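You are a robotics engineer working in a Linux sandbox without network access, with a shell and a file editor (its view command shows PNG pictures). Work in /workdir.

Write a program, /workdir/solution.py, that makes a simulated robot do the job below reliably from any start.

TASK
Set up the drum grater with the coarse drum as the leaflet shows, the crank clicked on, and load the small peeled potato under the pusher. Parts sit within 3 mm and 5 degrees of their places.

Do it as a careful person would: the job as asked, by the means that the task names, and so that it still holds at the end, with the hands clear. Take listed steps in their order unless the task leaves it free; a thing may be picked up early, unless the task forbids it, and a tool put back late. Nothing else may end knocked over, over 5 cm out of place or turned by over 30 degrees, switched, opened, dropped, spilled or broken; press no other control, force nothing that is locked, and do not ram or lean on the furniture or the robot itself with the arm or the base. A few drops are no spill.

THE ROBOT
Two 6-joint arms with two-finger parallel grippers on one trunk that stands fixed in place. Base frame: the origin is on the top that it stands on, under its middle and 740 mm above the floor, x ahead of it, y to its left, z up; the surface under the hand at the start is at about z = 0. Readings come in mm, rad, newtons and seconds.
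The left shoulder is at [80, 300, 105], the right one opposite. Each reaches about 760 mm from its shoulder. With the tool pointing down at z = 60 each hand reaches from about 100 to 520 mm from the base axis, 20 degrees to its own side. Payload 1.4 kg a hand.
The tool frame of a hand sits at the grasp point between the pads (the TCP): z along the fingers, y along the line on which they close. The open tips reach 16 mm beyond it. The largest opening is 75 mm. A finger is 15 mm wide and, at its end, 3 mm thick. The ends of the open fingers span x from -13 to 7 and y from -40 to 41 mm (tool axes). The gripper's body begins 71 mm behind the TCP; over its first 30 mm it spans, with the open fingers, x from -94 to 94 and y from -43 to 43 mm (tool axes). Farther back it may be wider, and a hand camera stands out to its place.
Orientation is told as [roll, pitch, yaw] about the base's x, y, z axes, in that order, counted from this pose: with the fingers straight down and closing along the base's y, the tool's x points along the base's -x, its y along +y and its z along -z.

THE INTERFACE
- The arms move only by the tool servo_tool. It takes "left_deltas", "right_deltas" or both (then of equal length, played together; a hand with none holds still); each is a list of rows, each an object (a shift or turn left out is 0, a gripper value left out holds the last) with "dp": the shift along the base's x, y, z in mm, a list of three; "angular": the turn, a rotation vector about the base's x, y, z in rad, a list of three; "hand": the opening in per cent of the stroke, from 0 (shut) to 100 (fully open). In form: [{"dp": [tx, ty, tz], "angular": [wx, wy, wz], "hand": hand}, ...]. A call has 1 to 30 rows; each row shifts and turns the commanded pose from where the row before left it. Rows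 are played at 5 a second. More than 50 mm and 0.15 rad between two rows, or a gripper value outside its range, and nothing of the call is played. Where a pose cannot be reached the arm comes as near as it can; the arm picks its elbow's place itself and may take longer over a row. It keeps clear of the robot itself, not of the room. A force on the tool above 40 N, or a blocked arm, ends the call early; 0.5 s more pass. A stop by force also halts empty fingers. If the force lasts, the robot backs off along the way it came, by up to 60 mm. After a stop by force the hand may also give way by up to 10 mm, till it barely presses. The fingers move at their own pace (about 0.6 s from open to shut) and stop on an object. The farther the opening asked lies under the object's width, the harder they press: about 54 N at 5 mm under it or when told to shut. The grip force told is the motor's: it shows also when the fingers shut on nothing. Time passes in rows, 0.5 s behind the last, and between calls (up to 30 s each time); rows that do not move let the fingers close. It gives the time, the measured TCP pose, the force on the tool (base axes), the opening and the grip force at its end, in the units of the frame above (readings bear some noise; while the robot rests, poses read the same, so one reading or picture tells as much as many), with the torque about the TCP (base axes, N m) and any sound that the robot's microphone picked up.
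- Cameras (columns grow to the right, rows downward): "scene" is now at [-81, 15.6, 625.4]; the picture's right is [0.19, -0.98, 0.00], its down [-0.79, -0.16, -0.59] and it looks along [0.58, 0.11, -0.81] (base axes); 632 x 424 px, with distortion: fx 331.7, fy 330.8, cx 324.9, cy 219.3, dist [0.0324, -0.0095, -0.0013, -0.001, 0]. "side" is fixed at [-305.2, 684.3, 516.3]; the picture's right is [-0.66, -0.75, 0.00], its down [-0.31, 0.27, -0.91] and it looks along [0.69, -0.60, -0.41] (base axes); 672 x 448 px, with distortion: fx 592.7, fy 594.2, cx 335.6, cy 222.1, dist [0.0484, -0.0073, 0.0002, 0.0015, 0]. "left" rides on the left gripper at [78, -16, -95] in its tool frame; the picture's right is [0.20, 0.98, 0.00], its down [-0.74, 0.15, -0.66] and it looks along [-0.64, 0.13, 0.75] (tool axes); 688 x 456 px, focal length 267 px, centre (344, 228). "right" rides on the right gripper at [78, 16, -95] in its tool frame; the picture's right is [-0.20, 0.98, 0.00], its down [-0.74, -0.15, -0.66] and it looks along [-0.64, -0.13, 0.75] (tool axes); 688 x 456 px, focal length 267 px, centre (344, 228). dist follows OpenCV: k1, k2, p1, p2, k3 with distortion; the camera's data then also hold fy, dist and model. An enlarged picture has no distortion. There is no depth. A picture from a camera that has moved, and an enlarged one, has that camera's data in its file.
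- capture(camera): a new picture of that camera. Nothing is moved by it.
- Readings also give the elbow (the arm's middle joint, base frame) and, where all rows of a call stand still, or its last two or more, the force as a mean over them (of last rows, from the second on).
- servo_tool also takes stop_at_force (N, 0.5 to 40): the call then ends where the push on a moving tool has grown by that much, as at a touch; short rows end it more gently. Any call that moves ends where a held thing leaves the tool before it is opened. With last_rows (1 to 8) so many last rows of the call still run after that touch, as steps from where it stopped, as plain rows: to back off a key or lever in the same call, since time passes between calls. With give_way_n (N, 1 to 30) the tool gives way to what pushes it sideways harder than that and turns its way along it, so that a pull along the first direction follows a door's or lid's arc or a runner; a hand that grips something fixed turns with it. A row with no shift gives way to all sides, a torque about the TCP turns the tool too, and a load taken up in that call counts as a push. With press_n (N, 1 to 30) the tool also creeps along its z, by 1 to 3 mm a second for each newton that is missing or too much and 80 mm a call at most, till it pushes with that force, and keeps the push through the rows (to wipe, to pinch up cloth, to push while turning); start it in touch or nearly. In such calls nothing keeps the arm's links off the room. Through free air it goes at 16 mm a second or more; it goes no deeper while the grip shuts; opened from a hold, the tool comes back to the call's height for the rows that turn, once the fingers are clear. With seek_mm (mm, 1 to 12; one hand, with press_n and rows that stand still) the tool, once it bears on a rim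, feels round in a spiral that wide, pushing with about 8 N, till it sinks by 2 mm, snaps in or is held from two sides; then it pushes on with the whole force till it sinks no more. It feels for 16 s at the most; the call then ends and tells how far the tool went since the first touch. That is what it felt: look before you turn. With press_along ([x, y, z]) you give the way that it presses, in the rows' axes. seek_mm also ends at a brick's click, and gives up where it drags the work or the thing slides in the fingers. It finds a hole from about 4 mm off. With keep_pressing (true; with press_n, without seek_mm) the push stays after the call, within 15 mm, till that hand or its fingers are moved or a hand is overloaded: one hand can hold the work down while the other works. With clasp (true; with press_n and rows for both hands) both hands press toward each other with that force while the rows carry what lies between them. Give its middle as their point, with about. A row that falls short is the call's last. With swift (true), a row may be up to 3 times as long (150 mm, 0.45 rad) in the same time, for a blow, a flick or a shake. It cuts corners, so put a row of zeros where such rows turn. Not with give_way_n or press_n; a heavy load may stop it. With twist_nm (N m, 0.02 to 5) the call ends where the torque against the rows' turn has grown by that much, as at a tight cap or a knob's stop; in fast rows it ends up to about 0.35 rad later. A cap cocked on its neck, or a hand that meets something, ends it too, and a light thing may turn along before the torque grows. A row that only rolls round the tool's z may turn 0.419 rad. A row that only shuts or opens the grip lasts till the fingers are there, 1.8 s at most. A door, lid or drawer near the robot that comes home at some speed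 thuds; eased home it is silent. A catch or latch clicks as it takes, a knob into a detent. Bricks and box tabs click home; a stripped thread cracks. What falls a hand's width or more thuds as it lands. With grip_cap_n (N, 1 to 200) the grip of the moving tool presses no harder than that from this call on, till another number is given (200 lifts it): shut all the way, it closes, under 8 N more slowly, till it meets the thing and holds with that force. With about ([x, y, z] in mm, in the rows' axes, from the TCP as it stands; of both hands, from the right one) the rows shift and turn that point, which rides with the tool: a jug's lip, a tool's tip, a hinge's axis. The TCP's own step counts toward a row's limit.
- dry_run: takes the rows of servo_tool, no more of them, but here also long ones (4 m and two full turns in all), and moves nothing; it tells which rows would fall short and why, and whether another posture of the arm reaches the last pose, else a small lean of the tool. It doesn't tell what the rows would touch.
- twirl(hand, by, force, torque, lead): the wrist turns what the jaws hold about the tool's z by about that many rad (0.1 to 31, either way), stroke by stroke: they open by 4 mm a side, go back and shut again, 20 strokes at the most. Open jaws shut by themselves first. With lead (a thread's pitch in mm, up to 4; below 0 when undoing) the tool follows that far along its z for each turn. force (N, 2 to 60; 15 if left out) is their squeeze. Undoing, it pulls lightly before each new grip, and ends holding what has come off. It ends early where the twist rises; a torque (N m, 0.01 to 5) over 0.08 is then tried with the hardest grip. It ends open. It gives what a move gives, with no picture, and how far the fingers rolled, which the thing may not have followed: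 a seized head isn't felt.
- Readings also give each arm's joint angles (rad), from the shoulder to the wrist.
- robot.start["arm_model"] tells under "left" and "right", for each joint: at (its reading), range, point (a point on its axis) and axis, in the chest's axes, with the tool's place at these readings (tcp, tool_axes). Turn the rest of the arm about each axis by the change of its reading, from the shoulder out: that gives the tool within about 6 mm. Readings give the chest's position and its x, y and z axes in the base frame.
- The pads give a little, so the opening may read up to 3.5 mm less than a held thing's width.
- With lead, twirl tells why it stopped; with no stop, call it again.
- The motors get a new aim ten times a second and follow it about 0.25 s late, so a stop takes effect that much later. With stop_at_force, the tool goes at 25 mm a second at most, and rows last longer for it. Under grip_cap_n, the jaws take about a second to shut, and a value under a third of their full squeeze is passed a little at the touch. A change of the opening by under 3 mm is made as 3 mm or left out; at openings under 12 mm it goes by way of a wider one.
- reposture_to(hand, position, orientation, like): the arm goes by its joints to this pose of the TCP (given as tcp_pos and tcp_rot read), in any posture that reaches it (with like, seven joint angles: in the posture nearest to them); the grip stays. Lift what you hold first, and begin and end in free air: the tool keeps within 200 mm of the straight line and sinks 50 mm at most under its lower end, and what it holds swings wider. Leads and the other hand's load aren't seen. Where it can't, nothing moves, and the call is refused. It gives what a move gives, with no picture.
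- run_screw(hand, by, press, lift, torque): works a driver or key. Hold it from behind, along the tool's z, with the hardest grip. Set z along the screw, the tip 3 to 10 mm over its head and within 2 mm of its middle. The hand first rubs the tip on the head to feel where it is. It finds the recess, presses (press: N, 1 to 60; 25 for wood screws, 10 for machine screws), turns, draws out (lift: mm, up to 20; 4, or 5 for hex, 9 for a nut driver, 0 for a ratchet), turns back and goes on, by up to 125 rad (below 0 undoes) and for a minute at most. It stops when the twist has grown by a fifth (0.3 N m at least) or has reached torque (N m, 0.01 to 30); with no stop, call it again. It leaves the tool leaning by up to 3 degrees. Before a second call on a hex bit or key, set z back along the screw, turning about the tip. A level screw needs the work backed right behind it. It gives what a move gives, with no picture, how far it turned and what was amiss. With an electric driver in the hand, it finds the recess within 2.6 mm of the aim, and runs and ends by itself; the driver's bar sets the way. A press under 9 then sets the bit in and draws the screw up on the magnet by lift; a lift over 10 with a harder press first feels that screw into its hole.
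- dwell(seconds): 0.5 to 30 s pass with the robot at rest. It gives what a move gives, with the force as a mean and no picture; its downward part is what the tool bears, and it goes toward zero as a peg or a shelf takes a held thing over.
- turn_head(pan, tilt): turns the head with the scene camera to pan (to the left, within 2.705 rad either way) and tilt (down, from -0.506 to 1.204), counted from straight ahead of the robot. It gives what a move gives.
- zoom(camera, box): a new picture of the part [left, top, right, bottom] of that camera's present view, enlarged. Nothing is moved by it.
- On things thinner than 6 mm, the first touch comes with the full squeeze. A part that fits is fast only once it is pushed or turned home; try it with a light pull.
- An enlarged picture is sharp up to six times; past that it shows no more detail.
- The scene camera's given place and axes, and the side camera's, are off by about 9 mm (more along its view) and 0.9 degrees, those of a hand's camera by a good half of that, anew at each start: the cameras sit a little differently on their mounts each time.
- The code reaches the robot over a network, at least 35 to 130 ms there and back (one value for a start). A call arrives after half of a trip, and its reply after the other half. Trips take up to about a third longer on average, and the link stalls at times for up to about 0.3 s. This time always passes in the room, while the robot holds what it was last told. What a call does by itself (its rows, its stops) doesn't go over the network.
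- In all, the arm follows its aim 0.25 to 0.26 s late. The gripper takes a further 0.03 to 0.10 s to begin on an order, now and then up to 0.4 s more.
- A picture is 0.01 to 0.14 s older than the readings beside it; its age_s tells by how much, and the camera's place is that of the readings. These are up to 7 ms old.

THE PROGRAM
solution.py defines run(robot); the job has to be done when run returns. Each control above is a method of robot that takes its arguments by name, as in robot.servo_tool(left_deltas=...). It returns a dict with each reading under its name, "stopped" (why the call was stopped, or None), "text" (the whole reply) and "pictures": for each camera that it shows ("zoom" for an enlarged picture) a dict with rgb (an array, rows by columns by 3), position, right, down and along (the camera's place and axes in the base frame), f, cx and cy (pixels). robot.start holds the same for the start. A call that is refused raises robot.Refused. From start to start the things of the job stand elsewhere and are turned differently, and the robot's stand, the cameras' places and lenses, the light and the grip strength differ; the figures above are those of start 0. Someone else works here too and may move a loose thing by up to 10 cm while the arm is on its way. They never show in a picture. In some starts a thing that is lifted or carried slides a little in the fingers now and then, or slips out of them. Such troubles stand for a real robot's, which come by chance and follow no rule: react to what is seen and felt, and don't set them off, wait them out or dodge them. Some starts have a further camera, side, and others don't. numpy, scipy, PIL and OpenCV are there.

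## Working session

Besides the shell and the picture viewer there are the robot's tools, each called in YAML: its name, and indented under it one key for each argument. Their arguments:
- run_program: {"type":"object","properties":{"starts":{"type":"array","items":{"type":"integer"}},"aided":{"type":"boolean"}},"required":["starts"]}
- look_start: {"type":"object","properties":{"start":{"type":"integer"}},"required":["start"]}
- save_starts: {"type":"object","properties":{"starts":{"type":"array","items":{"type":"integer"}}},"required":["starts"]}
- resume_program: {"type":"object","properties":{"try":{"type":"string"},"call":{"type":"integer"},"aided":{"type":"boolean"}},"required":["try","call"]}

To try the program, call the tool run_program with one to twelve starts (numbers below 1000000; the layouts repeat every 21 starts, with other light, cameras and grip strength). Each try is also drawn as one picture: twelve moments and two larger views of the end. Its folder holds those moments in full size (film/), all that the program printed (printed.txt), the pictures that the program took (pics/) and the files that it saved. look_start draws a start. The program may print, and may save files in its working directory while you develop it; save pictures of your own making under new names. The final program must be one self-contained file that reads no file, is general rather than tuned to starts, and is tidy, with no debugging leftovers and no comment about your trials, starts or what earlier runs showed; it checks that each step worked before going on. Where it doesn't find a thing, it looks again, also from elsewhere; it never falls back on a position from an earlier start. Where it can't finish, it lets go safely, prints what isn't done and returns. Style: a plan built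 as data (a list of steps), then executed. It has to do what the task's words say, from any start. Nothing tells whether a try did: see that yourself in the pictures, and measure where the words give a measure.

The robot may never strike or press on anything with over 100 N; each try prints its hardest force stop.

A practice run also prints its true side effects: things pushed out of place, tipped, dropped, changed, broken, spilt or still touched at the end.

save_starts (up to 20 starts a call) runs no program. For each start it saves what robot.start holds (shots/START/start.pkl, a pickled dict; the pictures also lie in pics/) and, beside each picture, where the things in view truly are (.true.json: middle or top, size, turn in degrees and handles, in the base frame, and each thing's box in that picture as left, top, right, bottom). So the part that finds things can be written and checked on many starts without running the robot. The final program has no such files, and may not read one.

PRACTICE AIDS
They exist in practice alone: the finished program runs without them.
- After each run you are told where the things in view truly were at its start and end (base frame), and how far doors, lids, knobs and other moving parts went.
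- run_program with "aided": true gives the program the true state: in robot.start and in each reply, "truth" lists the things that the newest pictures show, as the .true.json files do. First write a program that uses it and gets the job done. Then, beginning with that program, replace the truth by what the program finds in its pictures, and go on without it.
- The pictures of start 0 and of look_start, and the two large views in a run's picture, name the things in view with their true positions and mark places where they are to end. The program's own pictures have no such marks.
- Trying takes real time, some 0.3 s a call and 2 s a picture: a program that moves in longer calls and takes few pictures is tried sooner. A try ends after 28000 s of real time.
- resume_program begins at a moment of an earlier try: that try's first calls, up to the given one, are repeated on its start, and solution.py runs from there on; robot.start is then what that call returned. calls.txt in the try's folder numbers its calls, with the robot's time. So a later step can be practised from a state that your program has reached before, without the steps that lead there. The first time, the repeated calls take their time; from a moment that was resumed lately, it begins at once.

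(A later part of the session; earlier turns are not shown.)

```bash
cd /workdir; cat src/j_job.py | sed -n 1,330p
```

```text
# ----------------------------------------------------------------------------
# Skills
# ----------------------------------------------------------------------------

# Postures that keep the right arm out of the head's view; the second bares what the first hides.
PARKED = np.array([[-1.65, -0.1, 1.55, 1.3, 0, 0], [-2.35, 0.25, 1.25, 1.4, 0, 0]])
WAITING = np.array([-0.95, -0.3, 1.45, 1.35, 0, 0])    # with a part in the hand, over the table
SQUEEZE = {'potato': 5}
POTATO_MIDDLE = 43.7            # a wider grip spans the potato's length, which is to lie along the hopper's
EMPTY = 1.2                     # shut fingers that hold nothing read less than this
BASE_YAW = -90 * DEG            # the drum's side to the left, the crank's to the right, the pin's to the robot
BASE_REACH = (285, 320)         # how far ahead both hands get at all sides of the grater
SLIDING = slack((3, 1.2, 3), (2.5, 5, 2.5))
# Where a part is offered, try after try, beside the place at which its seat is seen.
PECKS = [(0, 0), (0, 0), (1.4, 0), (-1.4, 0), (0, 1.4), (0, -1.4), (1.8, 1.8), (-1.8, -1.8), (1.8, -1.8), (-1.8, 1.8)]


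class Job:
    def __init__(self, robot):
        self.body = Body(robot)
        self.sight, self.arms = Sight(self.body), self.body.arms
        self.grips, self.exits, self.watchers = {}, {}, []
        self.origins, self.goes, self.is_clicked = [], 0, False

    # Moving about

    def obstacles(self, arm, *apart):
        other = self.arms[OTHER[arm.side]]
        things = [*self.sight.things, *self.sight.cradles.values(), *FEET, TRUNK, other.hand, other.links]
        return [t for t in things if t is not arm.held and t not in apart]

    def travel(self, arm, q):
        path = Space(arm, self.obstacles(arm)).route(arm.q, q)
        if path is None:
            raise Trouble('the %s arm finds no free way' % arm.side)
        for posture in path:
            self.body.play({arm: arm.along_joints(posture)})

    def park(self, *arms, posture=0):
        for arm in arms:
            q = (WAITING if arm.held else PARKED[posture]) * (-SIDE[arm.side], 1, 1, 1, 1, 1)
            if np.abs(q - arm.q).max() > 0.1:
                self.travel(arm, q)

    def unfold(self):
        """Raises both hands clear of whatever lies under them, and swings them aside."""
        paths = {}
        for arm in self.arms.values():
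            H = arm.hand.T
            across = np.cross(Z, unit((H[:3, 3] - column(arm.side)) * [1, 1, 0]))
            if H[2, 3] < 200:
                paths[arm] = arm.along_line(nudged(H, np.concatenate([(220 - H[2, 3]) * Z, -0.45 * across])), 14)
        if paths:
            self.body.play(paths)
        self.body.play({arm: arm.along_joints(PARKED[0] * (-SIDE[side], 1, 1, 1, 1, 1))
                        for side, arm in self.arms.items()})
        self.sight.calibrate_hands()

    def tidy_up(self):
        """Frees both hands from whatever they were at, and parks them; a part that is well held stays in its hand."""
        self.watchers = []
        for arm in sorted(self.arms.values(), key=lambda a: a.held is None):
            if arm.held:
                self.withdraw(arm)
            if arm in self.grips and not arm.held:
                self.body.relax(arm)
                self.body.fingers([arm], self.grips.pop(arm).opening, 20)
            self.leave(arm)
        for arm in sorted(self.arms.values(), key=lambda a: a.held is not None):
            self.park(arm)
        for arm in self.arms.values():
            if arm.held and (self.goes > 1 or not succeeds(self.check_hold, arm)):
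                succeeds(self.set_aside, arm)

    def take_stock(self):
        """Looks over the whole table; while a part is missing, again with the arms elsewhere, then from the hands."""
        self.tidy_up()
        self.sight.survey()
        if self.sight.missing():
            self.park(*self.arms.values(), posture=1)
            self.sight.survey()
        if 'potato' in self.sight.missing() and self.is_on('crank') and not self.is_on('pusher'):
            succeeds(self.peek)
        for _ in range(4):
            self.park(*self.arms.values())
            if self.sight.missing():
                succeeds(self.look_about)
        self.park(*self.arms.values())
        self.is_clicked = self.is_clicked and self.is_on('crank')

    # Looking

    def see(self, things, arm):
        """Looks at things from a hand and from the head, and makes sure that they are where they were."""
        around = [t for t in self.sight.things if t not in things
                  and (t.name in ('board', 'base') or on_seat(t) and t.name != 'potato')]
        arms = [*self.watchers, arm]
        cameras = [self.sight.head, *(a.camera for a in arms)]
        if any(np.linalg.norm(a.hand.slack[:3], 2) > 5 for a in arms):
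            self.sight.look(things, cameras, around, wide=True)
        self.sight.look(things, cameras, around)

    def vantages(self, arm, spot, slopes, *more_obstacles):
        """Free postures in which a hand's camera looks past its fingers at a spot, downward by these many degrees."""
        eyes = np.array([frame(spot, rot(a * DEG * Z) @ rot(b * DEG * Y) @ X, Z) @ turn(c * DEG * Z) @ pose(-back * Z)
                         for a in range(0, 360, 15) for b in slopes for c in range(0, 360, 30) for back in (210, 280)])
        glances = np.array([turn(np.array(angles) * DEG) for angles in ((-22, 0, 0), (-8, 35, 0), (-8, -35, 0))])
        q, room = inverse(arm.side, (eyes[:, None] @ glances).reshape(-1, 4, 4) @ inv(arm.camera.local))
        q = q[room > 0.25]
        q = q[::len(q) // 500 + 1]
        return q[Space(arm, [*self.obstacles(arm), *more_obstacles]).clearance(q) > 35] if len(q) else q

    def look_about(self):
        """Searches with a free hand's camera where the table has been seen least well."""
        def news(arm, q):
            screens = [t for t in self.sight.scenery() if t not in (arm.hand, arm.links)] + arm.ghost(q)[:1]
            shown = self.sight.coverage(arm.camera, forward(arm.side, q) @ arm.camera.local, screens)
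            return (shown * self.sight.unseen ** 2).sum()

        choices = []
        for arm in filter(lambda a: not a.held, self.arms.values()):
            q, room = inverse(arm.side, forward(arm.side, Space.random.uniform(Q_LOW, Q_HIGH, (150000, 6))))
            eyes = forward(arm.side, q) @ arm.camera.local
            is_over = (np.abs(eyes[:, :3, 3] - (280, 0, 400)) < (200, 450, 70)).all(1) & (eyes[:, 2, 2] < -0.75)
            q = q[is_over & (room > 0.2)][:300]
            choices += [(arm, posture) for posture in q[Space(arm, self.obstacles(arm)).clearance(q) > 40]]
        arm, q = max(choices, key=lambda choice: news(*choice))
        LOG.append('news %.1f of %d' % (news(arm, q), len(choices)))  # DEV
        self.travel(arm, q)
        self.sight.seek(arm.camera)

    def peek(self):
        """Looks for the potato down the hopper with a hand's camera, for the head sees too little of it."""
        housing = self.sight['housing']
        mouth = apply(housing.T, at(z=156))
        choices = [(arm, q) for arm in self.arms.values() for q in self.vantages(arm, mouth, (75, 85))
                   if not hidden_by(arm.ghost(q)[:1], apply(forward(arm.side, q), arm.camera.local[:3, 3]),
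                                    circle(mouth, 35, Z, 8)).any()]
        arm, q = min(choices, key=lambda choice: np.linalg.norm(choice[1] - choice[0].q))
        self.travel(arm, q)
        self.see([housing], arm)
        self.sight.is_seated('potato', self.sight.close_up(arm.camera, [housing]))

    def watch(self, arm, end):
        """Brings the idle hand to where its camera sees from the side how a held part meets its seat."""
        idle, thing, seat = self.arms[OTHER[arm.side]], arm.held, SEATS[arm.held.name]
        parent, head = self.sight[seat.on], self.sight.head.T[:3, 3]
        mouth = apply(parent.T, apply(seat.local, seat.lead) - seat.touch * seat.way)
        q = self.vantages(idle, mouth, (0, 15, 30, 45), *arm.ghost(arm.solve(end)))
        marks = np.vstack([apply(t.T, t.shape.skin(12)) for t in (thing, parent)])
        marks = marks[np.argsort(np.linalg.norm(marks - mouth, axis=1))[:70]]
        screens = [t for t in self.sight.scenery() if t not in (thing, parent, idle.hand, idle.links)]

        def worth(posture):
            eye = apply(forward(idle.side, posture), idle.camera.local[:3, 3])
            own = idle.ghost(posture)
            shown = 1 - hidden_by(screens + own[:1], eye, marks).mean() - hidden_by(own, head, marks).mean()
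            aside = np.linalg.norm(np.cross(unit(eye - mouth), unit(head - mouth)))
            return shown * aside ** 2 - 0.0005 * np.linalg.norm(eye - mouth) - 0.03 * np.linalg.norm(posture - idle.q)

        best = max(q, key=worth, default=None)
        LOG.append('watch %.2f of %d' % (worth(best) if len(q) else 0, len(q)))  # DEV
        if len(q) and worth(best) > 0.15 and succeeds(self.travel, idle, best):
            self.watchers = [idle]

    def check_hold(self, arm, *others):
        """Looks how the part lies in the fingers, for it may have slid."""
        loosen(arm.held, SLIDING, at())
        self.see([arm.held, *others], arm)

    # Handling

    def reach(self, arm, thing, grip, within=1.6):
        """Brings the fingers to their places on a thing, by eye."""
        self.body.fingers([arm], grip.opening, 20)
        expected = thing.centre
        arm.tried.append(thing.T @ grip.local)
        self.travel(arm, arm.solve(thing.T @ grip.local @ pose(-grip.back * Z)))
        self.grips[arm], self.exits[arm] = grip, [arm.hand.T]
        self.see([thing], arm)
        surprise = np.linalg.norm(thing.centre - expected)
        if surprise > 22:
            raise Trouble('the %s lies otherwise than it seemed' % thing.name)
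        rest = apply(thing.T @ grip.local, hand_skin(arm.side, int(grip.opening))[1])
        if clearance(rest, self.obstacles(arm, thing), 0) < 1.5 + 0.3 * min(surprise, 12):
            raise Trouble('the %s hand has no room at the %s' % (arm.side, thing.name))
        spare = 0
        for back in (grip.back - 12, 0, 0):
            T = thing.T @ grip.local @ pose(-back * Z)
            if gap(arm.hand.T, T @ pose(-spare * Z))[0] < within:
                break
            if self.body.settle(arm, T @ pose(-spare * Z)) > 2.2 and not back:
                spare = 1.5
                self.body.line(arm, arm.hand.T @ pose(-6 * Z), 3)
                if self.body.settle(arm, T @ pose(-spare * Z)) > 5:
                    raise Trouble('the %s hand is held off the %s' % (arm.side, thing.name))
            self.see([thing], arm)
        arm.tried.pop()

    def close_on(self, arm, thing, grip, force):
        self.body.fingers([arm], 0, force)
        LOG.append('opening %.1f' % arm.opening)  # DEV
        leeway = 11 if arm.tried else 5
        if not max(grip.width - leeway, EMPTY) < arm.opening < min(grip.width + leeway, grip.opening - 2):
            arm.tried.append(arm.hand.T)
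            raise Trouble('the fingers did not close on the %s' % thing.name)

    def pick(self, arm, thing, grip, may_return=True):
        self.reach(arm, thing, grip)
        self.close_on(arm, thing, grip, SQUEEZE.get(thing.name, 200))
        self.origins, self.goes, self.exits[arm] = [thing.T] * may_return, 0, [shifted(arm.hand.T, LIFT * Z)]
        thing.attach(arm.hand)
        thing.slack, arm.held = slack(2, 8) * (not may_return), thing
        self.leave(arm)
        self.check_hold(arm)

    def leave(self, arm):
        """Takes a hand out into free air by the way that it came."""
        for T in self.exits.pop(arm, ()):
            self.body.line(arm, T, 5, partly=True)

    def let_go(self, arm, parent=None):
        thing, arm.held = arm.held, None
        if thing:
            thing.attach(parent)
            thing.slack = np.zeros((6, 6))
            loosen(thing, slack(2, 2.5))
        self.exits[arm] = [arm.hand.T @ pose(-self.grips[arm].back * Z)]
        self.body.relax(arm)
        self.body.fingers([arm], self.grips.pop(arm).opening, 20)
        self.leave(arm)

    def as_held(self, arm):
        return self.grips[arm]._replace(local=inv(arm.held.local))

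    def hand_over(self, giver, posture, grip):
        """Holds a part out, and has the other hand take it."""
        thing, taker = giver.held, self.arms[OTHER[giver.side]]
        self.travel(giver, posture)
        self.check_hold(giver)
        self.watchers = [giver]
        self.reach(taker, thing, grip)
        self.close_on(taker, thing, grip, SQUEEZE.get(thing.name, 200))
        self.watchers, self.exits[taker], taker.held = [], [], thing
        self.let_go(giver, taker.hand)
        self.park(giver)
        self.check_hold(taker)

    def put_down(self, arm, T):
        """Sets the held part down at T; if it cannot be seen in the fingers, the hand feels its way from higher up."""
        thing = arm.held
        self.travel(arm, arm.solve(shifted(T, LIFT * Z) @ inv(thing.local)))
        height = 7 if succeeds(self.check_hold, arm) else 30
        self.exits[arm] = [arm.hand.T]
        self.body.settle(arm, shifted(T, height * Z) @ inv(thing.local))
        lead = apply(thing.local, thing.shape.centre)
        self.body.advance(arm, shifted(T, -6 * Z) @ inv(thing.local), -Z, lead, lambda left: 2, lambda left: 0.5)
        self.let_go(arm)
        self.sight.forget(thing)
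        self.park(arm)

    def withdraw(self, arm):
        """Draws the held part back into free air, unless it has left the fingers or sticks on its seat."""
        thing = arm.held
        self.body.fingers([arm], 0, SQUEEZE.get(thing.name, 200))
        LOG.append('opening %.1f' % arm.opening)  # DEV
        if arm.opening < EMPTY:
            arm.held, arm.tried = None, []
            return self.sight.forget(thing)
        for T in self.exits.pop(arm, ()):
            way = unit(T[:3, 3] - arm.hand.T[:3, 3])
            if self.body.advance(arm, T, way, at(), lambda left: 8, lambda left: 0.3) > 12:
                self.let_go(arm)
                return self.sight.forget(thing)

    def set_aside(self, arm):
        """Sets the held part down: where it was, else steadily on a free spot, else there as it hangs in the hand."""
        thing, spots = arm.held, self.free_spots(arm.held)
        corners = np.vstack([apply(thing.local, thing.shape.corners), finger_skin(round(arm.opening)) + 3 * Z])
        hanging = np.array([pose(spot + corners[:, 2].max() * Z, rot(yaw * DEG * Z) @ TOOL_DOWN) @ thing.local
                            for spot in spots for yaw in range(0, 360, 30)])
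        steady, obstacles = rest_poses(thing.name, spots).reshape(-1, 4, 4), self.obstacles(arm)
        choices = [(variants(thing.name, T), 0) for T in self.origins]
        for poses, price in choices + [(poses, crowding(thing.name, poses, obstacles)) for poses in (steady, hanging)]:
            cost = price + prospects(arm, thing.name, [self.as_held(arm)], poses, LIFT * Z, obstacles, 0.2)[:, 0]
            if np.isfinite(cost.min()):
                return self.put_down(arm, poses[cost.argmin()])
        raise Trouble('there is no place to set the %s down' % thing.name)

    def free_spots(self, thing):
        """A few places, far apart, where a thing can be set down: first with room for it to lie, then to stand."""
        half, spots = np.sort(thing.shape.half), []
        others = [t for t in (*self.sight.things, *FEET, TRUNK) if t is not thing and t.name != 'board']
        grid = [at(x, y) for x in range(110, 440, 25) for y in range(-480, 481, 25)]
        grid = np.array([spot + self.sight.level(spot) * Z for spot in grid])
        room = np.min([t.shape.height_over(apply(inv(t.T), grid + 15 * Z), 200) for t in others], 0)
        order = np.argsort(-np.minimum(room, 120) + 0.1 * np.abs(grid[:, 1]))
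        for radius in (np.linalg.norm(half[1:]) + 8, np.linalg.norm(half[:2]) + 8):
            for spot in grid[order[room[order] > radius]]:
                is_new = len(spots) < 5 and all(np.linalg.norm(spot - s) > 130 for s in spots)
                spots += [spot] * bool(is_new and self.sight.is_bare(spot, radius))
        homes = [apply(T, thing.shape.centre) for T in (self.origins if thing.parent else [thing.T])]
        return spots + [at(*p[:2], self.sight.level(p)) for p in homes if thing.name not in CRADLES or not spots]

    def itinerary(self, thing, strict):
        obstacles = {arm: self.obstacles(arm, thing) for arm in self.arms.values()}
        return Itinerary(thing, self.sight[SEATS[thing.name].on].T, obstacles, lambda: self.free_spots(thing), strict)

    def take_up(self, thing):
        """Picks a part up by the grip that best leads to its seat: with less room to spare, or anyhow, if need be."""
        self.sight.note_cradle(thing)
        for strict in (1.0, 0.6, 0.2):
            cost, arm, grip, start = self.itinerary(thing, strict).first_grip()
            if np.isfinite(cost):
                thing.attach(None, start)
                return self.pick(arm, thing, grip)
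        blocker = self.blocker(thing)
        self.take_anyhow(blocker or thing)
        if blocker:
            self.free_hands()

    def take_anyhow(self, thing):
        self.sight.note_cradle(thing)
        ways = functools.partial(grips, thing.name, with_odd=True)
        arm, grip = self.approach(thing, ways, variants(thing.name, thing.T), LIFT * Z, levels=[0.3])
        self.pick(arm, thing, grip, may_return=False)

    def blocker(self, thing):
        """The loose part of the grater that has to go aside before a hand gets at a thing, if there is one."""
        def is_free(part, *apart):
```

```bash
cd /workdir; cat src/j_job.py | sed -n 331,630p; cat src/k_plan.py
```

```text
            return any(np.isfinite(prospects(arm, part.name, grips(part.name, side, with_odd=True),
                                             variants(part.name, part.T), LIFT * Z,
                                             self.obstacles(arm, part, *apart), 0.3)).any()
                       for side, arm in self.arms.items())

        def distance(part):
            return np.linalg.norm(part.centre - thing.centre)

        near = [t for t in self.sight.things
                if t.name in SEATS and t is not thing and not t.parent and distance(t) < 220]
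        if is_free(thing) or not is_free(thing, *near):
            return None
        return next((t for t in sorted(near, key=lambda t: (not is_free(thing, t), distance(t))) if is_free(t)), None)

    def fetch(self, name):
        """Gets a part into a hand in such a way that it can go to its seat; gives the arm."""
        for _ in range(8):
            thing, arm = self.sight[name], next((arm for arm in self.arms.values() if arm.held), None)
            if arm is None:
                self.take_up(thing)
                continue
            legs = (self.itinerary(thing, strict).next_leg(arm, self.as_held(arm)) for strict in (1.0, 0.5))
            _, kind, *where = next((leg for leg in legs if np.isfinite(leg[0])), (np.inf, None))
            if not kind:
                self.goes = 2
                arm.tried += [T @ inv(thing.local) for T in self.origins]
                raise Trouble('the %s lies askew in the fingers' % name)
            if kind == 'seat':
                self.goes += 1
                return arm
            if kind == 'pass':
                self.hand_over(arm, *where)
            else:
                self.put_down(arm, *where)
                self.take_stock()
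        raise Trouble('no grip on the %s leads to its place' % name)

    def free_hands(self, keep=None):
        """Sets down whatever is held, but for the part of this name."""
        for arm in self.arms.values():
            if arm.held and arm.held.name != keep:
                self.set_aside(arm)
                self.take_stock()

    def insert(self, arm, backer=None):
        """Lines the held part up with its seat by eye, and feels it in; against a backer, till it clicks."""
        thing = arm.held
        seat, parent = SEATS[thing.name], self.sight[SEATS[thing.name].on]
        ends, extra, back = goals(thing.name, parent.T)
        cost = prospects(arm, thing.name, [self.as_held(arm)], ends, back, self.obstacles(arm), 0.3)[:, 0] + extra
        if not np.isfinite(cost.min()):
            raise Trouble('the %s lies askew in the fingers' % thing.name)
        if thing.name == 'potato':
            cost += 1.2 * (arm.opening - POTATO_MIDDLE) * ((ends @ inv(thing.local))[:, :3, 1] @ parent.T[:3, 1]) ** 2
        end = inv(parent.T) @ ends[cost.argmin()]

        def hand_at(distance):
            return parent.T @ shifted(end, (seat.short - distance) * seat.way) @ inv(thing.local)

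        def lead():
            return apply(thing.local, seat.lead)

        def limit(distance):
            return seat.push if (distance < over + 7 if backer else over - 1 < distance < entry - 5) else seat.nudge

        arm.tried.append(hand_at(seat.short))
        self.travel(arm, arm.solve(hand_at(seat.clear + STAND_OFF)))
        self.exits[arm] = [arm.hand.T]
        if not backer and seat.play < 2:
            self.watch(arm, hand_at(seat.short))
        self.check_hold(arm, parent)
        across, over = np.eye(3)[seat.way == 0], 18 if backer else 0 if seat.short else 5
        entry, clicks = seat.touch - seat.short + over, self.body.clicks
        for peck in PECKS[:None if seat.play < 2 else 2]:
            aside, way = parent.T[:3, :3] @ (peck @ across), parent.T[:3, :3] @ seat.way
            for distance in (5, 5, 5) if any(peck) else (10, 5, 5, 5):
                self.body.settle(arm, shifted(hand_at(seat.touch + distance), aside), lead(), way)
                self.see([thing, parent], arm)
                T = shifted(hand_at(seat.touch + distance), aside)
                off = np.linalg.norm(np.cross(apply(T, lead()) - apply(arm.hand.T, lead()), way))
                LOG.append('off %.1f %.1f' % (off, gap(T, arm.hand.T)[1] / DEG))  # DEV
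                if distance < 10 and off < 1.0 and gap(T, arm.hand.T)[1] < 1.5 * DEG:
                    break
            left = self.body.advance(arm, shifted(hand_at(seat.short - over), aside), way, lead(), limit,
                                     lambda d: 1.0 if d > entry - 4 else 0.3, backer) - over
            LOG.append('left %.1f' % left)  # DEV
            self.body.relax(*filter(None, (arm, backer)))
            if self.body.clicks > clicks if backer else left < max(4, 0.3 * (seat.touch - seat.short)):
                return
            self.body.line(arm, shifted(arm.hand.T, (left + seat.short - seat.touch - 8) * way), 4)
            self.check_hold(arm, parent)
        raise Trouble('the %s does not go in' % thing.name)

    def approach(self, thing, ways, poses, travel, sides=SIDE, levels=(1.0, 0.3)):
        """The best arm and way of those given to take hold of a part; the part is turned to suit it."""
        for strict in levels:
            costs = {side: prospects(self.arms[side], thing.name, ways(side), poses, travel,
                                     self.obstacles(self.arms[side], thing), strict) for side in sides}
            side = min(sides, key=lambda s: costs[s].min())
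            if np.isfinite(costs[side].min()):
                start, k = np.unravel_index(costs[side].argmin(), costs[side].shape)
                thing.attach(thing.parent, poses[start])
                return self.arms[side], ways(side)[k]
        for arm in self.arms.values():
            arm.tried = []
        if not thing.parent:
            self.sight.refute(thing, thing.T)
        raise Trouble('no hand gets at the %s' % thing.name)

    def bear_on(self, thing, sides=SIDE):
        """Brings the fingertips of a hand just before the place where a part is pushed home; gives the arm."""
        way = thing.parent.T[:3, :3] @ SEATS[thing.name].way
        arm, grip = self.approach(thing, functools.partial(pushes, thing.name), variants(thing.name, thing.T),
                                  max(0, miss(thing)[0]) * way, sides)
        self.reach(arm, thing, grip._replace(local=shifted(grip.local, -6 * way @ thing.T[:3, :3])))
        self.exits[arm].insert(0, arm.hand.T)
        return arm

    def push(self, arm, thing, force, backer=None):
        """Pushes a part along its way with the fingertips till it goes no farther."""
        way, short = thing.parent.T[:3, :3] @ SEATS[thing.name].way, max(0, miss(thing)[0])
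        lead = apply(inv(arm.hand.T), apply(thing.T, self.grips[arm].point) - 6 * way)
        spare = 4 + 0.35 * force
        left = self.body.advance(arm, shifted(arm.hand.T, (6 + short + spare) * way), way, lead,
                                 lambda d: force, lambda d: 0.7, backer)
        thing.local = shifted(thing.local, np.clip(short + spare - left, 0, short) * SEATS[thing.name].way)
        reseat(thing, 0.7, 2.5)

    def brace_drum(self):
        """Bears on the drum's rim, so that the drum stays in while the crank is pushed on; gives the arm."""
        backer = self.bear_on(self.sight['drum'], ['left'])
        self.push(backer, self.sight['drum'], 2)
        return backer

    # The steps

    def base_way(self, base):
        """Poses through which the base can slide and turn to stand well for the work."""
        others = [t for t in (*self.sight.things, *FEET, TRUNK) if base not in t.lineage()]
        here, yaw = base.T[:3, 3], yaw_of(base.T)
        rim = base.shape.solids[0].corners[:24] * (1, 1, 0)
        rim = np.concatenate([np.linspace(rim, np.roll(rim, 1, 0), 7).reshape(-1, 3)[::2] + h * Z for h in (5, 30)])

        def room(poses):
            points = apply(np.array(poses), rim).reshape(-1, 3)
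            heights = np.min([t.shape.height_over(apply(inv(t.T), points)) for t in others], 0)
            return heights.reshape(len(poses), -1).min(1)

        def leg(a, b, yaw_a, yaw_b):
            count = int(max(np.linalg.norm(b - a) / 9, abs(yaw_b - yaw_a) / (9 * DEG))) + 1
            return [pose(a + t * (b - a), rot((yaw_a + t * (yaw_b - yaw_a)) * Z))
                    for t in np.arange(1, count + 1) / count]

        grid = here + np.array([at(x, y) for x in range(-120, 121, 8) for y in range(-104, 105, 8)])
        free = room([pose(spot, rot(BASE_YAW * Z)) for spot in grid])
        cost = (np.abs(grid[:, 0] - np.clip(grid[:, 0], *BASE_REACH)) + 3 * np.maximum(0, 22 - free)
                + 0.15 * np.linalg.norm(grid - here, axis=1) + np.where(free > 6, 0, 1e3))
        there, swing = grid[cost.argmin()], wrap(BASE_YAW - yaw)
        if abs(swing) < 12 * DEG and np.linalg.norm(there - here) < 21:
            return []
        best, least = None, room([base.T])[0] - 1
        for pivot in grid[np.argsort(cdist(grid, [here, there]).sum(1))][:400:3]:
            for end in (yaw + swing, yaw + swing - math.copysign(2 * math.pi, swing))[:1 + (abs(swing) > 2.4)]:
                turning = leg(pivot, pivot, yaw, end)
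                way = leg(here, pivot, yaw, yaw) + turning + leg(pivot, there, end, end)
                worth = min(room(turning).min(), 16) - 0.12 * len(way)
                if (best is None or worth > best[0]) and room(way).min() > min(least, 5):
                    best = worth, way
        if best is None:
            raise Trouble('there is no room to turn the base')
        return best[1]

    def set_base(self, name):
        """Slides the base round by its post, most of its weight taken off."""
        base = self.sight[name]
        for _ in range(5):
            way, choices = self.base_way(base), []
            if not way:
                return
            for side, arm in self.arms.items():
                ways = [g for g in grips('base', side) if g.local[2, 2] < -0.75]
                cost = prospects(arm, 'base', ways, np.array([base.T] + way), at(), self.obstacles(arm, base))
                for grip, along in zip(ways, cost.T):
                    count = int(np.cumprod(np.isfinite(along)).sum())
                    choices.append((count - 0.5 * along[:count].max(initial=0), count, side, grip))
            _, count, side, grip = max(choices, key=lambda choice: choice[0])
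            if count < 2:
                raise Trouble('no hand can take the base by its post')
            arm = self.arms[side]
            self.reach(arm, base, grip, 2.5)
            self.close_on(arm, base, grip, 200)
            held = inv(base.T) @ arm.hand.T
            lift = wrench_at(arm.hand.T, apply(base.T, at(35)), 7 * Z)
            try:
                self.body.drag(arm, [T @ held for T in way[:count - 1] + way[count - 2:count - 1]],
                               lift * (1, 1, 1, 0, 0, 0), [0, 1, 5], np.array([12, 12, 1200]))
            finally:
                T = arm.hand.T @ inv(held)
                base.local = pose(T[:3, 3] * (1, 1, 0), rot(yaw_of(T) * Z))
                loosen(base, level_slack(4, 4))
            self.let_go(arm)
            self.see([base], arm)
            self.park(arm)
        raise Trouble('the base does not come round')

    def fit(self, name):
        """Puts a part on its seat."""
        arm = self.fetch(name)
        thing, seat = arm.held, SEATS[name]
        self.insert(arm)
        self.let_go(arm, self.sight[seat.on])
        if name == 'potato':
            self.sight.forget(thing)
            return self.peek()
        if seat.way[2]:
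            thing.local = shifted(thing.local, miss(thing)[0] * seat.way)
        reseat(thing, 0.5, 2.5)
        self.see([thing, thing.parent], arm)

    def push_home(self, name):
        thing = self.sight[name]
        arm = self.bear_on(thing)
        self.push(arm, thing, SEATS[name].push)
        self.body.relax(arm)
        self.leave(arm)
        self.see([thing, thing.parent], arm)

    def slide_on_crank(self, name):
        """Pushes the crank on by its knob, against the other hand."""
        arm = self.fetch(name)
        crank = arm.held
        self.insert(arm, self.brace_drum())
        self.is_clicked = True
        self.let_go(arm, self.sight['housing'])
        self.sight.forget(crank)

    def click_crank(self, name):
        """Pushes the crank's hub with the fingertips, against the other hand, till it clicks or will go no farther."""
        backer, crank, clicks = self.brace_drum(), self.sight[name], self.body.clicks
        arm = self.bear_on(crank, ['right'])
        self.push(arm, crank, SEATS[name].push + 4, backer)
        self.body.relax(arm, backer)
        self.leave(arm)
        self.see([crank, crank.parent], arm)
        self.is_clicked = self.body.clicks > clicks or miss(crank)[0] < 1.2

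    def hang_crank(self, name):
        """Takes the knob lightly and brings it under the shaft; a little past, for the drum's play springs back."""
        crank, seat = self.sight[name], SEATS[name]
        past = turn(math.copysign(1.8 * DEG, -apply(crank.local, KNOB)[1]) * X)

        def home():
            return crank.parent.T @ shifted(seat.local @ past, -miss(crank)[0] * seat.way)

        def swing():
            return apply(home(), KNOB) - apply(crank.T, KNOB)

        def ways(side):
            return [grip for grip in grips(name, side) if grip.point is KNOB and abs(grip.local[1, 1]) > 0.45]

        arm, grip = self.approach(crank, ways, crank.T[None], swing())
        self.reach(arm, crank, grip)
        self.close_on(arm, crank, grip, 6)
        for _ in range(3):
            self.see([crank, crank.parent], arm)
            LOG.append('knob off %.1f' % miss(crank)[1])  # DEV
            if np.linalg.norm(swing()) < 1.3:
                break
            self.body.settle(arm, shifted(arm.hand.T, swing()))
            crank.attach(crank.parent, home())
            loosen(crank, slack(0, (3, 0, 0)))
        self.let_go(arm)
        self.see([crank, crank.parent], arm)

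    # What has been reached

    def base_stands(self, name):
        base = self.sight.get(name)
        return bool(base) and (any(thing.parent is base for thing in self.sight.things) or not self.base_way(base))

    def is_on(self, name):
        return self.sight.is_on(name)

    def is_home(self, name):
        return self.is_on(name) and miss(self.sight[name])[0] < (4 if name == 'pusher' else 2)

    def is_in_line(self, name):
        return self.is_on(name) and miss(self.sight[name])[1] < (3.2 if name == 'crank' else 2.3)

    def has_clicked(self, name):
        return self.is_clicked
# ----------------------------------------------------------------------------
# The plan
# ----------------------------------------------------------------------------

# What a step is to do, how, with which part, how that is told, how often it is tried,
# and whether the later steps can go on without it.
Step = collections.namedtuple('Step', 'aim skill part is_done tries can_wait')
PLAN = [
    Step('turn the base to face the hands', Job.set_base, 'base', Job.base_stands, 4, True),
    Step('set the bowl on the base', Job.fit, 'bowl', Job.is_on, 9, False),
    Step('centre the bowl in its ring', Job.fit, 'bowl', Job.is_in_line, 2, True),
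    Step('set the housing on the post', Job.fit, 'housing', Job.is_on, 9, False),
    Step('press the housing down', Job.push_home, 'housing', Job.is_home, 2, True),
    Step('start the pin in its hole', Job.fit, 'pin', Job.is_on, 9, False),
    Step('push the pin home', Job.push_home, 'pin', Job.is_home, 4, True),
    Step('slide the coarse drum in', Job.fit, 'drum', Job.is_on, 9, False),
    Step('push the drum home', Job.push_home, 'drum', Job.is_home, 4, True),
    Step('push the crank on the shaft', Job.slide_on_crank, 'crank', Job.is_on, 9, False),
    Step('click the crank home', Job.click_crank, 'crank', Job.has_clicked, 3, True),
    Step('hang the crank straight down', Job.hang_crank, 'crank', Job.is_in_line, 3, True),
    Step('load the potato', Job.fit, 'potato', Job.is_on, 9, False),
    Step('set the pusher in the hopper', Job.fit, 'pusher', Job.is_on, 9, False),
    Step('ease the pusher down on the potato', Job.push_home, 'pusher', Job.is_home, 1, True),
]


def run(robot):
    job, tries = Job(robot), collections.Counter()
    succeeds(job.unfold)
    while any(succeeds(job.take_stock) for _ in range(4)):
        open_steps = [step for step in PLAN if not step.is_done(job, step.part)]
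        step = next((s for s in open_steps if tries[s] < s.tries or not s.can_wait), None)
        if step is None or tries[step] == step.tries:
            break
        tries[step] += 1
        if succeeds(job.free_hands, step.part) and succeeds(step.skill, job, step.part):
            for arm in job.arms.values():
                arm.shy, arm.tried = 0.0, []
    succeeds(job.free_hands)
    for step in PLAN:
        if not step.is_done(job, step.part):
            print('Not done: %s.' % step.aim)
```

```bash
cd /workdir; cat src/d_view.py; cat tools/ss.py; cat tools/t36.py
```

```text
# ----------------------------------------------------------------------------
# Pictures, and fitting shapes to them
# ----------------------------------------------------------------------------

DIRECTIONS = 8


def ramp(value, low, high):
    return np.clip((value - low) / (high - low), 0, 1)


def camera_pose(picture):
    return frame(picture['position'], picture['along'], picture['down'])


def sample(image, points):
    points = points.astype(np.float32).reshape(len(points), -1, 2)
    return cv2.remap(image, points, None, cv2.INTER_LINEAR)


def in_strips(function, *images):
    """Works on pictures a few rows at a time, to spare memory; the function gives a list of layers."""
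    strips = zip(*(np.array_split(image, 8) for image in images))
    return [np.vstack(layer) for layer in zip(*(function(*strip) for strip in strips))]


class View:
    """A picture without distortion, tied to the frame of its camera."""

    def __init__(self, camera, picture, white=None):
        rgb = np.asarray(picture['rgb'])
        self.camera, self.f = camera, float(picture['f'])
        self.middle = np.array([picture['cx'], picture['cy']], float) - 0.5
        self.size = np.array(rgb.shape[1::-1])
        if 'dist' in picture:
            K = np.array([[self.f, 0, self.middle[0]], [0, self.f, self.middle[1]], [0, 0, 1]])
            lens = K * [[1, 1, 1], [1, picture['fy'] / self.f, 1], [1, 1, 1]]
            maps = cv2.initUndistortRectifyMap(lens, np.asarray(picture['dist'], float), None, K,
                                               tuple(self.size), cv2.CV_32FC1)
            rgb = cv2.remap(rgb, *maps, cv2.INTER_CUBIC, borderMode=cv2.BORDER_REPLICATE)
        self.rgb = rgb
        smooth = cv2.GaussianBlur(rgb.astype(np.float32), (0, 0), 0.7)
        self.white = self.find_white(smooth) if white is None else white
        self.colours = in_strips(lambda strip: self.classify(strip / self.white), smooth)
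        level = 110 * np.log(smooth + 60)
        self.slopes = [cv2.Scharr(level, cv2.CV_32F, *d, scale=1 / 32) for d in ((1, 0), (0, 1))]
        self.maps = {}

    @staticmethod
    def find_white(rgb):
        """The colour cast, from the pale surfaces in the picture."""
        flat = rgb[::4, ::4].reshape(-1, 3)
        top, low = flat.max(1), flat.min(1)
        pale = flat[(low > 0.7 * top) & (top > 90) & (top < 248)]
        cast = np.median(pale / pale.mean(1, keepdims=True), 0) if len(pale) > 200 else np.ones(3)
        return cast.astype(np.float32)

    @staticmethod
    def classify(rgb):
        """For each of COLOURS, how well each pixel matches it, from 0 to 1."""
        r, g, b = cv2.split(rgb + 6)
        top = np.maximum(np.maximum(r, g), b)
        tint = 1 - np.minimum(np.minimum(r, g), b) / top
        green = ramp(g / r, 1.06, 1.2) * ramp(g / b, 0.98, 1.08)
        red = ramp(r / g, 1.45, 1.9) * ramp(b / g, 0.66, 0.8)
        cream = ramp(tint, 0.36, 0.24) * ramp(top, 45, 75) * (1 - green)
        yellow = ramp(b / g, 0.5, 0.38) * ramp(g / r, 0.66, 0.74)
        black = ramp(top, 125, 90) * ramp(tint, 0.36, 0.24) * (1 - green)
        wood = ramp(r / g, 1.15, 1.25) * ramp(b / g, 0.88, 0.78) * (1 - yellow)
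        potato = ramp(b / g, 0.86, 0.76) * ramp(g / r, 0.82, 0.88) * ramp(g / r, 1.12, 1.04) * (1 - yellow)
        return [green, red, cream, 1 - np.maximum(green, red), yellow, black, wood, potato]

    def pixels(self, local):
        return self.middle + self.f * local[..., :2] / np.maximum(local[..., 2:], 1.0)

    def project(self, points):
        return self.pixels(apply(inv(self.camera.T), points))

    def inside(self, pixels, border=3):
        return ((pixels >= border) & (pixels < self.size - 1 - border)).all(-1)

    def rays(self, pixels):
        local = np.concatenate([(pixels - self.middle) / self.f, np.ones(pixels.shape[:-1] + (1,))], -1)
        return local @ self.camera.T[:3, :3].T

    def on_level(self, pixels, z):
        """Where the rays through these pixels come down to the height z."""
        eye, rays = self.camera.T[:3, 3], self.rays(np.asarray(pixels, float))
        return eye + rays * (z - eye[2]) / np.minimum(rays[..., 2:], -1e-3)

    @staticmethod
    def sharpness(gx, gy, nx, ny):
        """The picture's slope across a line, less its slope along the line."""
        across = np.sqrt(((gx * nx + gy * ny) ** 2).sum(-1))
        return across, np.maximum(across - 1.5 * np.sqrt(((gy * nx - gx * ny) ** 2).sum(-1)), 0)

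    def search_maps(self, shrink):
        """Maps of edges by direction, then of colours, at a smaller size."""
        if shrink not in self.maps:
            size = tuple(-(-self.size // shrink))
            maps = []
            for a in np.arange(DIRECTIONS) * math.pi / DIRECTIONS:
                edge, = in_strips(lambda *g: self.sharpness(*g, math.cos(a), math.sin(a))[1:], *self.slopes)
                edge = cv2.dilate(edge * edge / (edge * edge + 9), np.ones((shrink | 1,) * 2, np.uint8))
                edge = cv2.resize(edge, size, interpolation=cv2.INTER_AREA)
                maps.append(cv2.GaussianBlur(edge, (0, 0), 0.7) - 0.5 * cv2.GaussianBlur(edge, (0, 0), 4))
            self.maps[shrink] = maps + [cv2.resize(c, size, interpolation=cv2.INTER_AREA) if shrink > 1 else c
                                        for c in self.colours]
        return self.maps[shrink]


class Trace:
    """The points on a thing's lines that a view should show."""

    def __init__(self, view, thing, others=(), count=400, border=3):
        shape, T = thing.shape, thing.T
        eye = view.camera.T[:3, 3]
        own_eye = apply(inv(T), eye)
        edge, t, outline = shape.lines(own_eye, count)
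        own = shape.on_edges(edge, t)
        to_camera = inv(view.camera.T) @ T
        local = apply(to_camera, own)
        keep = np.flatnonzero((local[:, 2] > 15) & view.inside(view.pixels(local), border))
        keep = keep[~shape.hides(own_eye, own[keep])]
        self.unhidden = len(keep)
        keep = keep[~hidden_by([o for o in others if o is not thing], eye, apply(T, own[keep]))]
        self.view, self.thing, self.share = view, thing, len(keep) / count
        self.edge, self.t, self.outline, self.own = edge[keep], t[keep], outline[keep], own[keep]
        self.colour = shape.colours[self.edge]
        a, b, n1, n2 = shape.edges[self.edge].transpose(1, 0, 2)
        local = local[keep]
        self.pixels = view.pixels(local)
        along = unit(view.pixels(local + 0.1 * unit(b - a) @ to_camera[:3, :3].T) - self.pixels)
        outward = view.pixels(local + 0.1 * (n1 + n2) @ to_camera[:3, :3].T) - self.pixels
        normal = along[:, ::-1] * [1, -1]
        self.normal = normal * np.where((normal * outward).sum(1) < 0, -1, 1)[:, None]
        self.scale = view.f / local[:, 2]

    def __len__(self):
        return len(self.edge)

    def colour_at(self, pixels):
        out = np.zeros(pixels.shape[:-1], np.float32)
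        for c in np.unique(self.colour):
            mine = self.colour == c
            out[mine] = sample(self.view.colours[c], pixels[mine]).reshape(out[mine].shape)
        return out

    def find_edges(self, reach, most=4):
        """Looks along the normals for edges: their offsets, and how good they are."""
        steps = np.arange(-reach - 1, reach + 2)
        line = self.pixels[:, None] + steps[:, None] * self.normal[:, None]
        aside = self.normal[:, None, ::-1] * [1.5, -1.5]
        gx, gy = (sum(sample(s, line + k * aside) for k in (-1, 0, 1)) / 3 for s in self.view.slopes)
        slope, clean = self.view.sharpness(gx, gy, self.normal[:, :1, None], self.normal[:, 1:, None])
        inner = self.colour_at(line - 2.2 * self.normal[:, None])
        outer = self.colour_at(line + 2.2 * self.normal[:, None])
        match = np.where(self.outline[:, None], inner, np.maximum(inner, outer))
        good = clean ** 2 / (clean ** 2 + 4) * (0.25 + 0.75 * match)
        before, here, after = slope[:, :-2], slope[:, 1:-1], slope[:, 2:]
        good = np.where((here > before) & (here >= after), good[:, 1:-1], 0)
        place = steps[1:-1] + 0.5 * (after - before) / np.maximum(2 * here - before - after, 1e-6)
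        best = np.argsort(-good, 1)[:, :most]
        self.good = np.take_along_axis(good, best, 1)
        self.offsets = np.where(self.good > 0, np.take_along_axis(place, best, 1), 1e3)

    def weigh(self, moved, spread):
        """For points moved along their normals: how far off their edges lie, and how surely."""
        miss = self.offsets - moved[..., None]
        w = self.good * np.exp(-0.5 * (miss / spread) ** 2)
        total = w.sum(-1)
        return (w * miss).sum(-1) / (total + 1e-9), total / (total + 0.15)
# offline search: python ss.py part RUN_startN:stateN ...   (the survey or seek that ended at that state)
from t8 import *
import json,glob
from mont import mont
def pictures(run):
    calls=[l.split() for l in open('/workdir/runs/%s/calls.txt'%run) if l[0].isdigit()]
    files=sorted([f for f in glob.glob('/workdir/runs/%s/pics/*.png'%run) if '/000_' not in f],key=lambda f:int(f.split('/')[-1].split('_')[0]))
    return [(int(c[0]),c[3],f) for c,f in zip([c for c in calls if c[3] in('capture','zoom')],files)]
def pic(f):
    d=json.load(open(f[:-3]+'json')); d['rgb']=cv2.imread(f)[...,::-1].copy(); return d
def setup(run,n):
    st=pickle.load(open('/workdir/runs/%s/state%03d.pkl'%(run,n),'rb')); P=[p for p in pictures(run) if p[0]<=st['call']]
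    k=max(i for i,p in enumerate(P) if p[1]=='capture'); name=P[k][2].split('_')[-1][:-4]
    S=Sight.__new__(Sight); S.things=[Frame(a,T,SHAPES[a]) for a,T,p in st['things']]
    for t,(a,T,p) in zip(S.things,st['things']):
        if p and not p.endswith('hand'): t.attach(S[p],T)
    S.plates=[Frame(s+' plate',pose(column(s)*[1,1,0]),SHAPES['plate']) for s in SIDE]; S.arms=ARMS; S.cradles={}; S.refuted=[]
    for a in ARMS:
        q,a.opening,C,_=st['arms'][a.side]; a.read=q; a.errors*=0; a.lash*=0; a.modes=error_modes(a.side,q); a.place(); a.camera.local=inv(a.hand.T)@C
    S.head=Frame('scene',st['head']); S.head.slack=st['head_slack']
    cam=S.head if name=='scene' else [a for a in ARMS if a.side==name][0].camera
    whole=View(cam,pic(P[k][2])); size=3 if name=='scene' else 2
    return S,View(cam,stitch(whole,[pic(p[2]) for p in P[k+1:k+1+size*size]],size),whole.white)
if __name__=='__main__':
  ims=[]; lab=[]
  for arg in sys.argv[1:]:
    name,run,n=arg.split(':'); S,view=setup(run,int(n)); old=S.get(name); t0=time.time()
    if old: S.forget(old)
    if view.camera is not S.head and not os.environ.get('NOCAL'):
        h=view.camera.parent; known=[t for t in S.things if t.name not in ROUGHNESS]
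        for t in known: loosen(t,level_slack(1.5,0.5))
        fit,_=match([{f:f.slack for f in (h,*known)}],S.scenery(),[view],[],known)
        print('  cal',' '.join('%s%d'%(t.name[:3],100*s) for (_,t),s in fit.support.items()),np.round(fit.u[:6],1))
    th=Frame(name,shape=SHAPES[name]); ok=S.search(th,view)
    print(arg,view.camera.name,'was',old and np.round(old.centre),'now',ok and (np.round(th.centre),np.round(th.T[2,:3],2),round(th.support,2)),'%.0fs'%(time.time()-t0),flush=True)
    im=view.rgb[...,::-1].copy()
    if ok:
        for p in Trace(view,th,S.scenery(),200).pixels: cv2.circle(im,tuple(np.rint(p*16).astype(int).tolist()),8,(255,0,255),-1,cv2.LINE_AA,4)
        c=np.clip(view.project(th.centre).astype(int)-(140,110),0,view.size-(280,220)); im=im[c[1]:c[1]+220,c[0]:c[0]+280]
    else: im=cv2.resize(im,(280,220),interpolation=cv2.INTER_AREA)
    ims.append(im); lab.append(arg[-12:])
  mont(ims,'/workdir/view/%s.jpg'%os.environ.get('O','a'),min(5,len(ims)),1.2,lab)
# first surveys again, from scratch for the parts; then a second instance of each (false finds)
from ss import *
for run in sys.argv[1:]:
    S,view=setup(run,1); old={t.name:t for t in S.things if t.name in PARTS}; S.things=[t for t in S.things if t.name in FLAT]; out=[]; t0=time.time()
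    for name in PARTS:
        th=Frame(name,shape=SHAPES[name]); ok=S.search(th,view)
        if ok: S.ground(th)
        if ok and name in old:
            d=np.linalg.norm(th.centre-old[name].centre); a=np.degrees(np.arccos(np.clip(max((variants(name,th.T)[:,:3,:3]*old[name].T[:3,:3]).sum((1,2))/2-0.5),-1,1)))
            out.append('%s%d'%(name[:3],100*th.support)+('(!%.0fmm %.0fdeg)'%(d,a) if d>4 or a>10 and name!='potato' else ''))
        else: out.append('%s:%s/%s'%(name[:3],ok,name in old))
    t1=time.time(); out.append('| FP')
    for name in ('drum','pusher','potato','crank','pin','bowl'):
        th=Frame(name,shape=SHAPES[name])
        if S.search(th,view): S.things.remove(th); out.append('%s%d%s'%(name[:3],100*th.support,np.round(th.centre).astype(int).tolist()))
    print(run,*out,'%.0fs %.0fs'%(t1-t0,time.time()-t1),flush=True)
```

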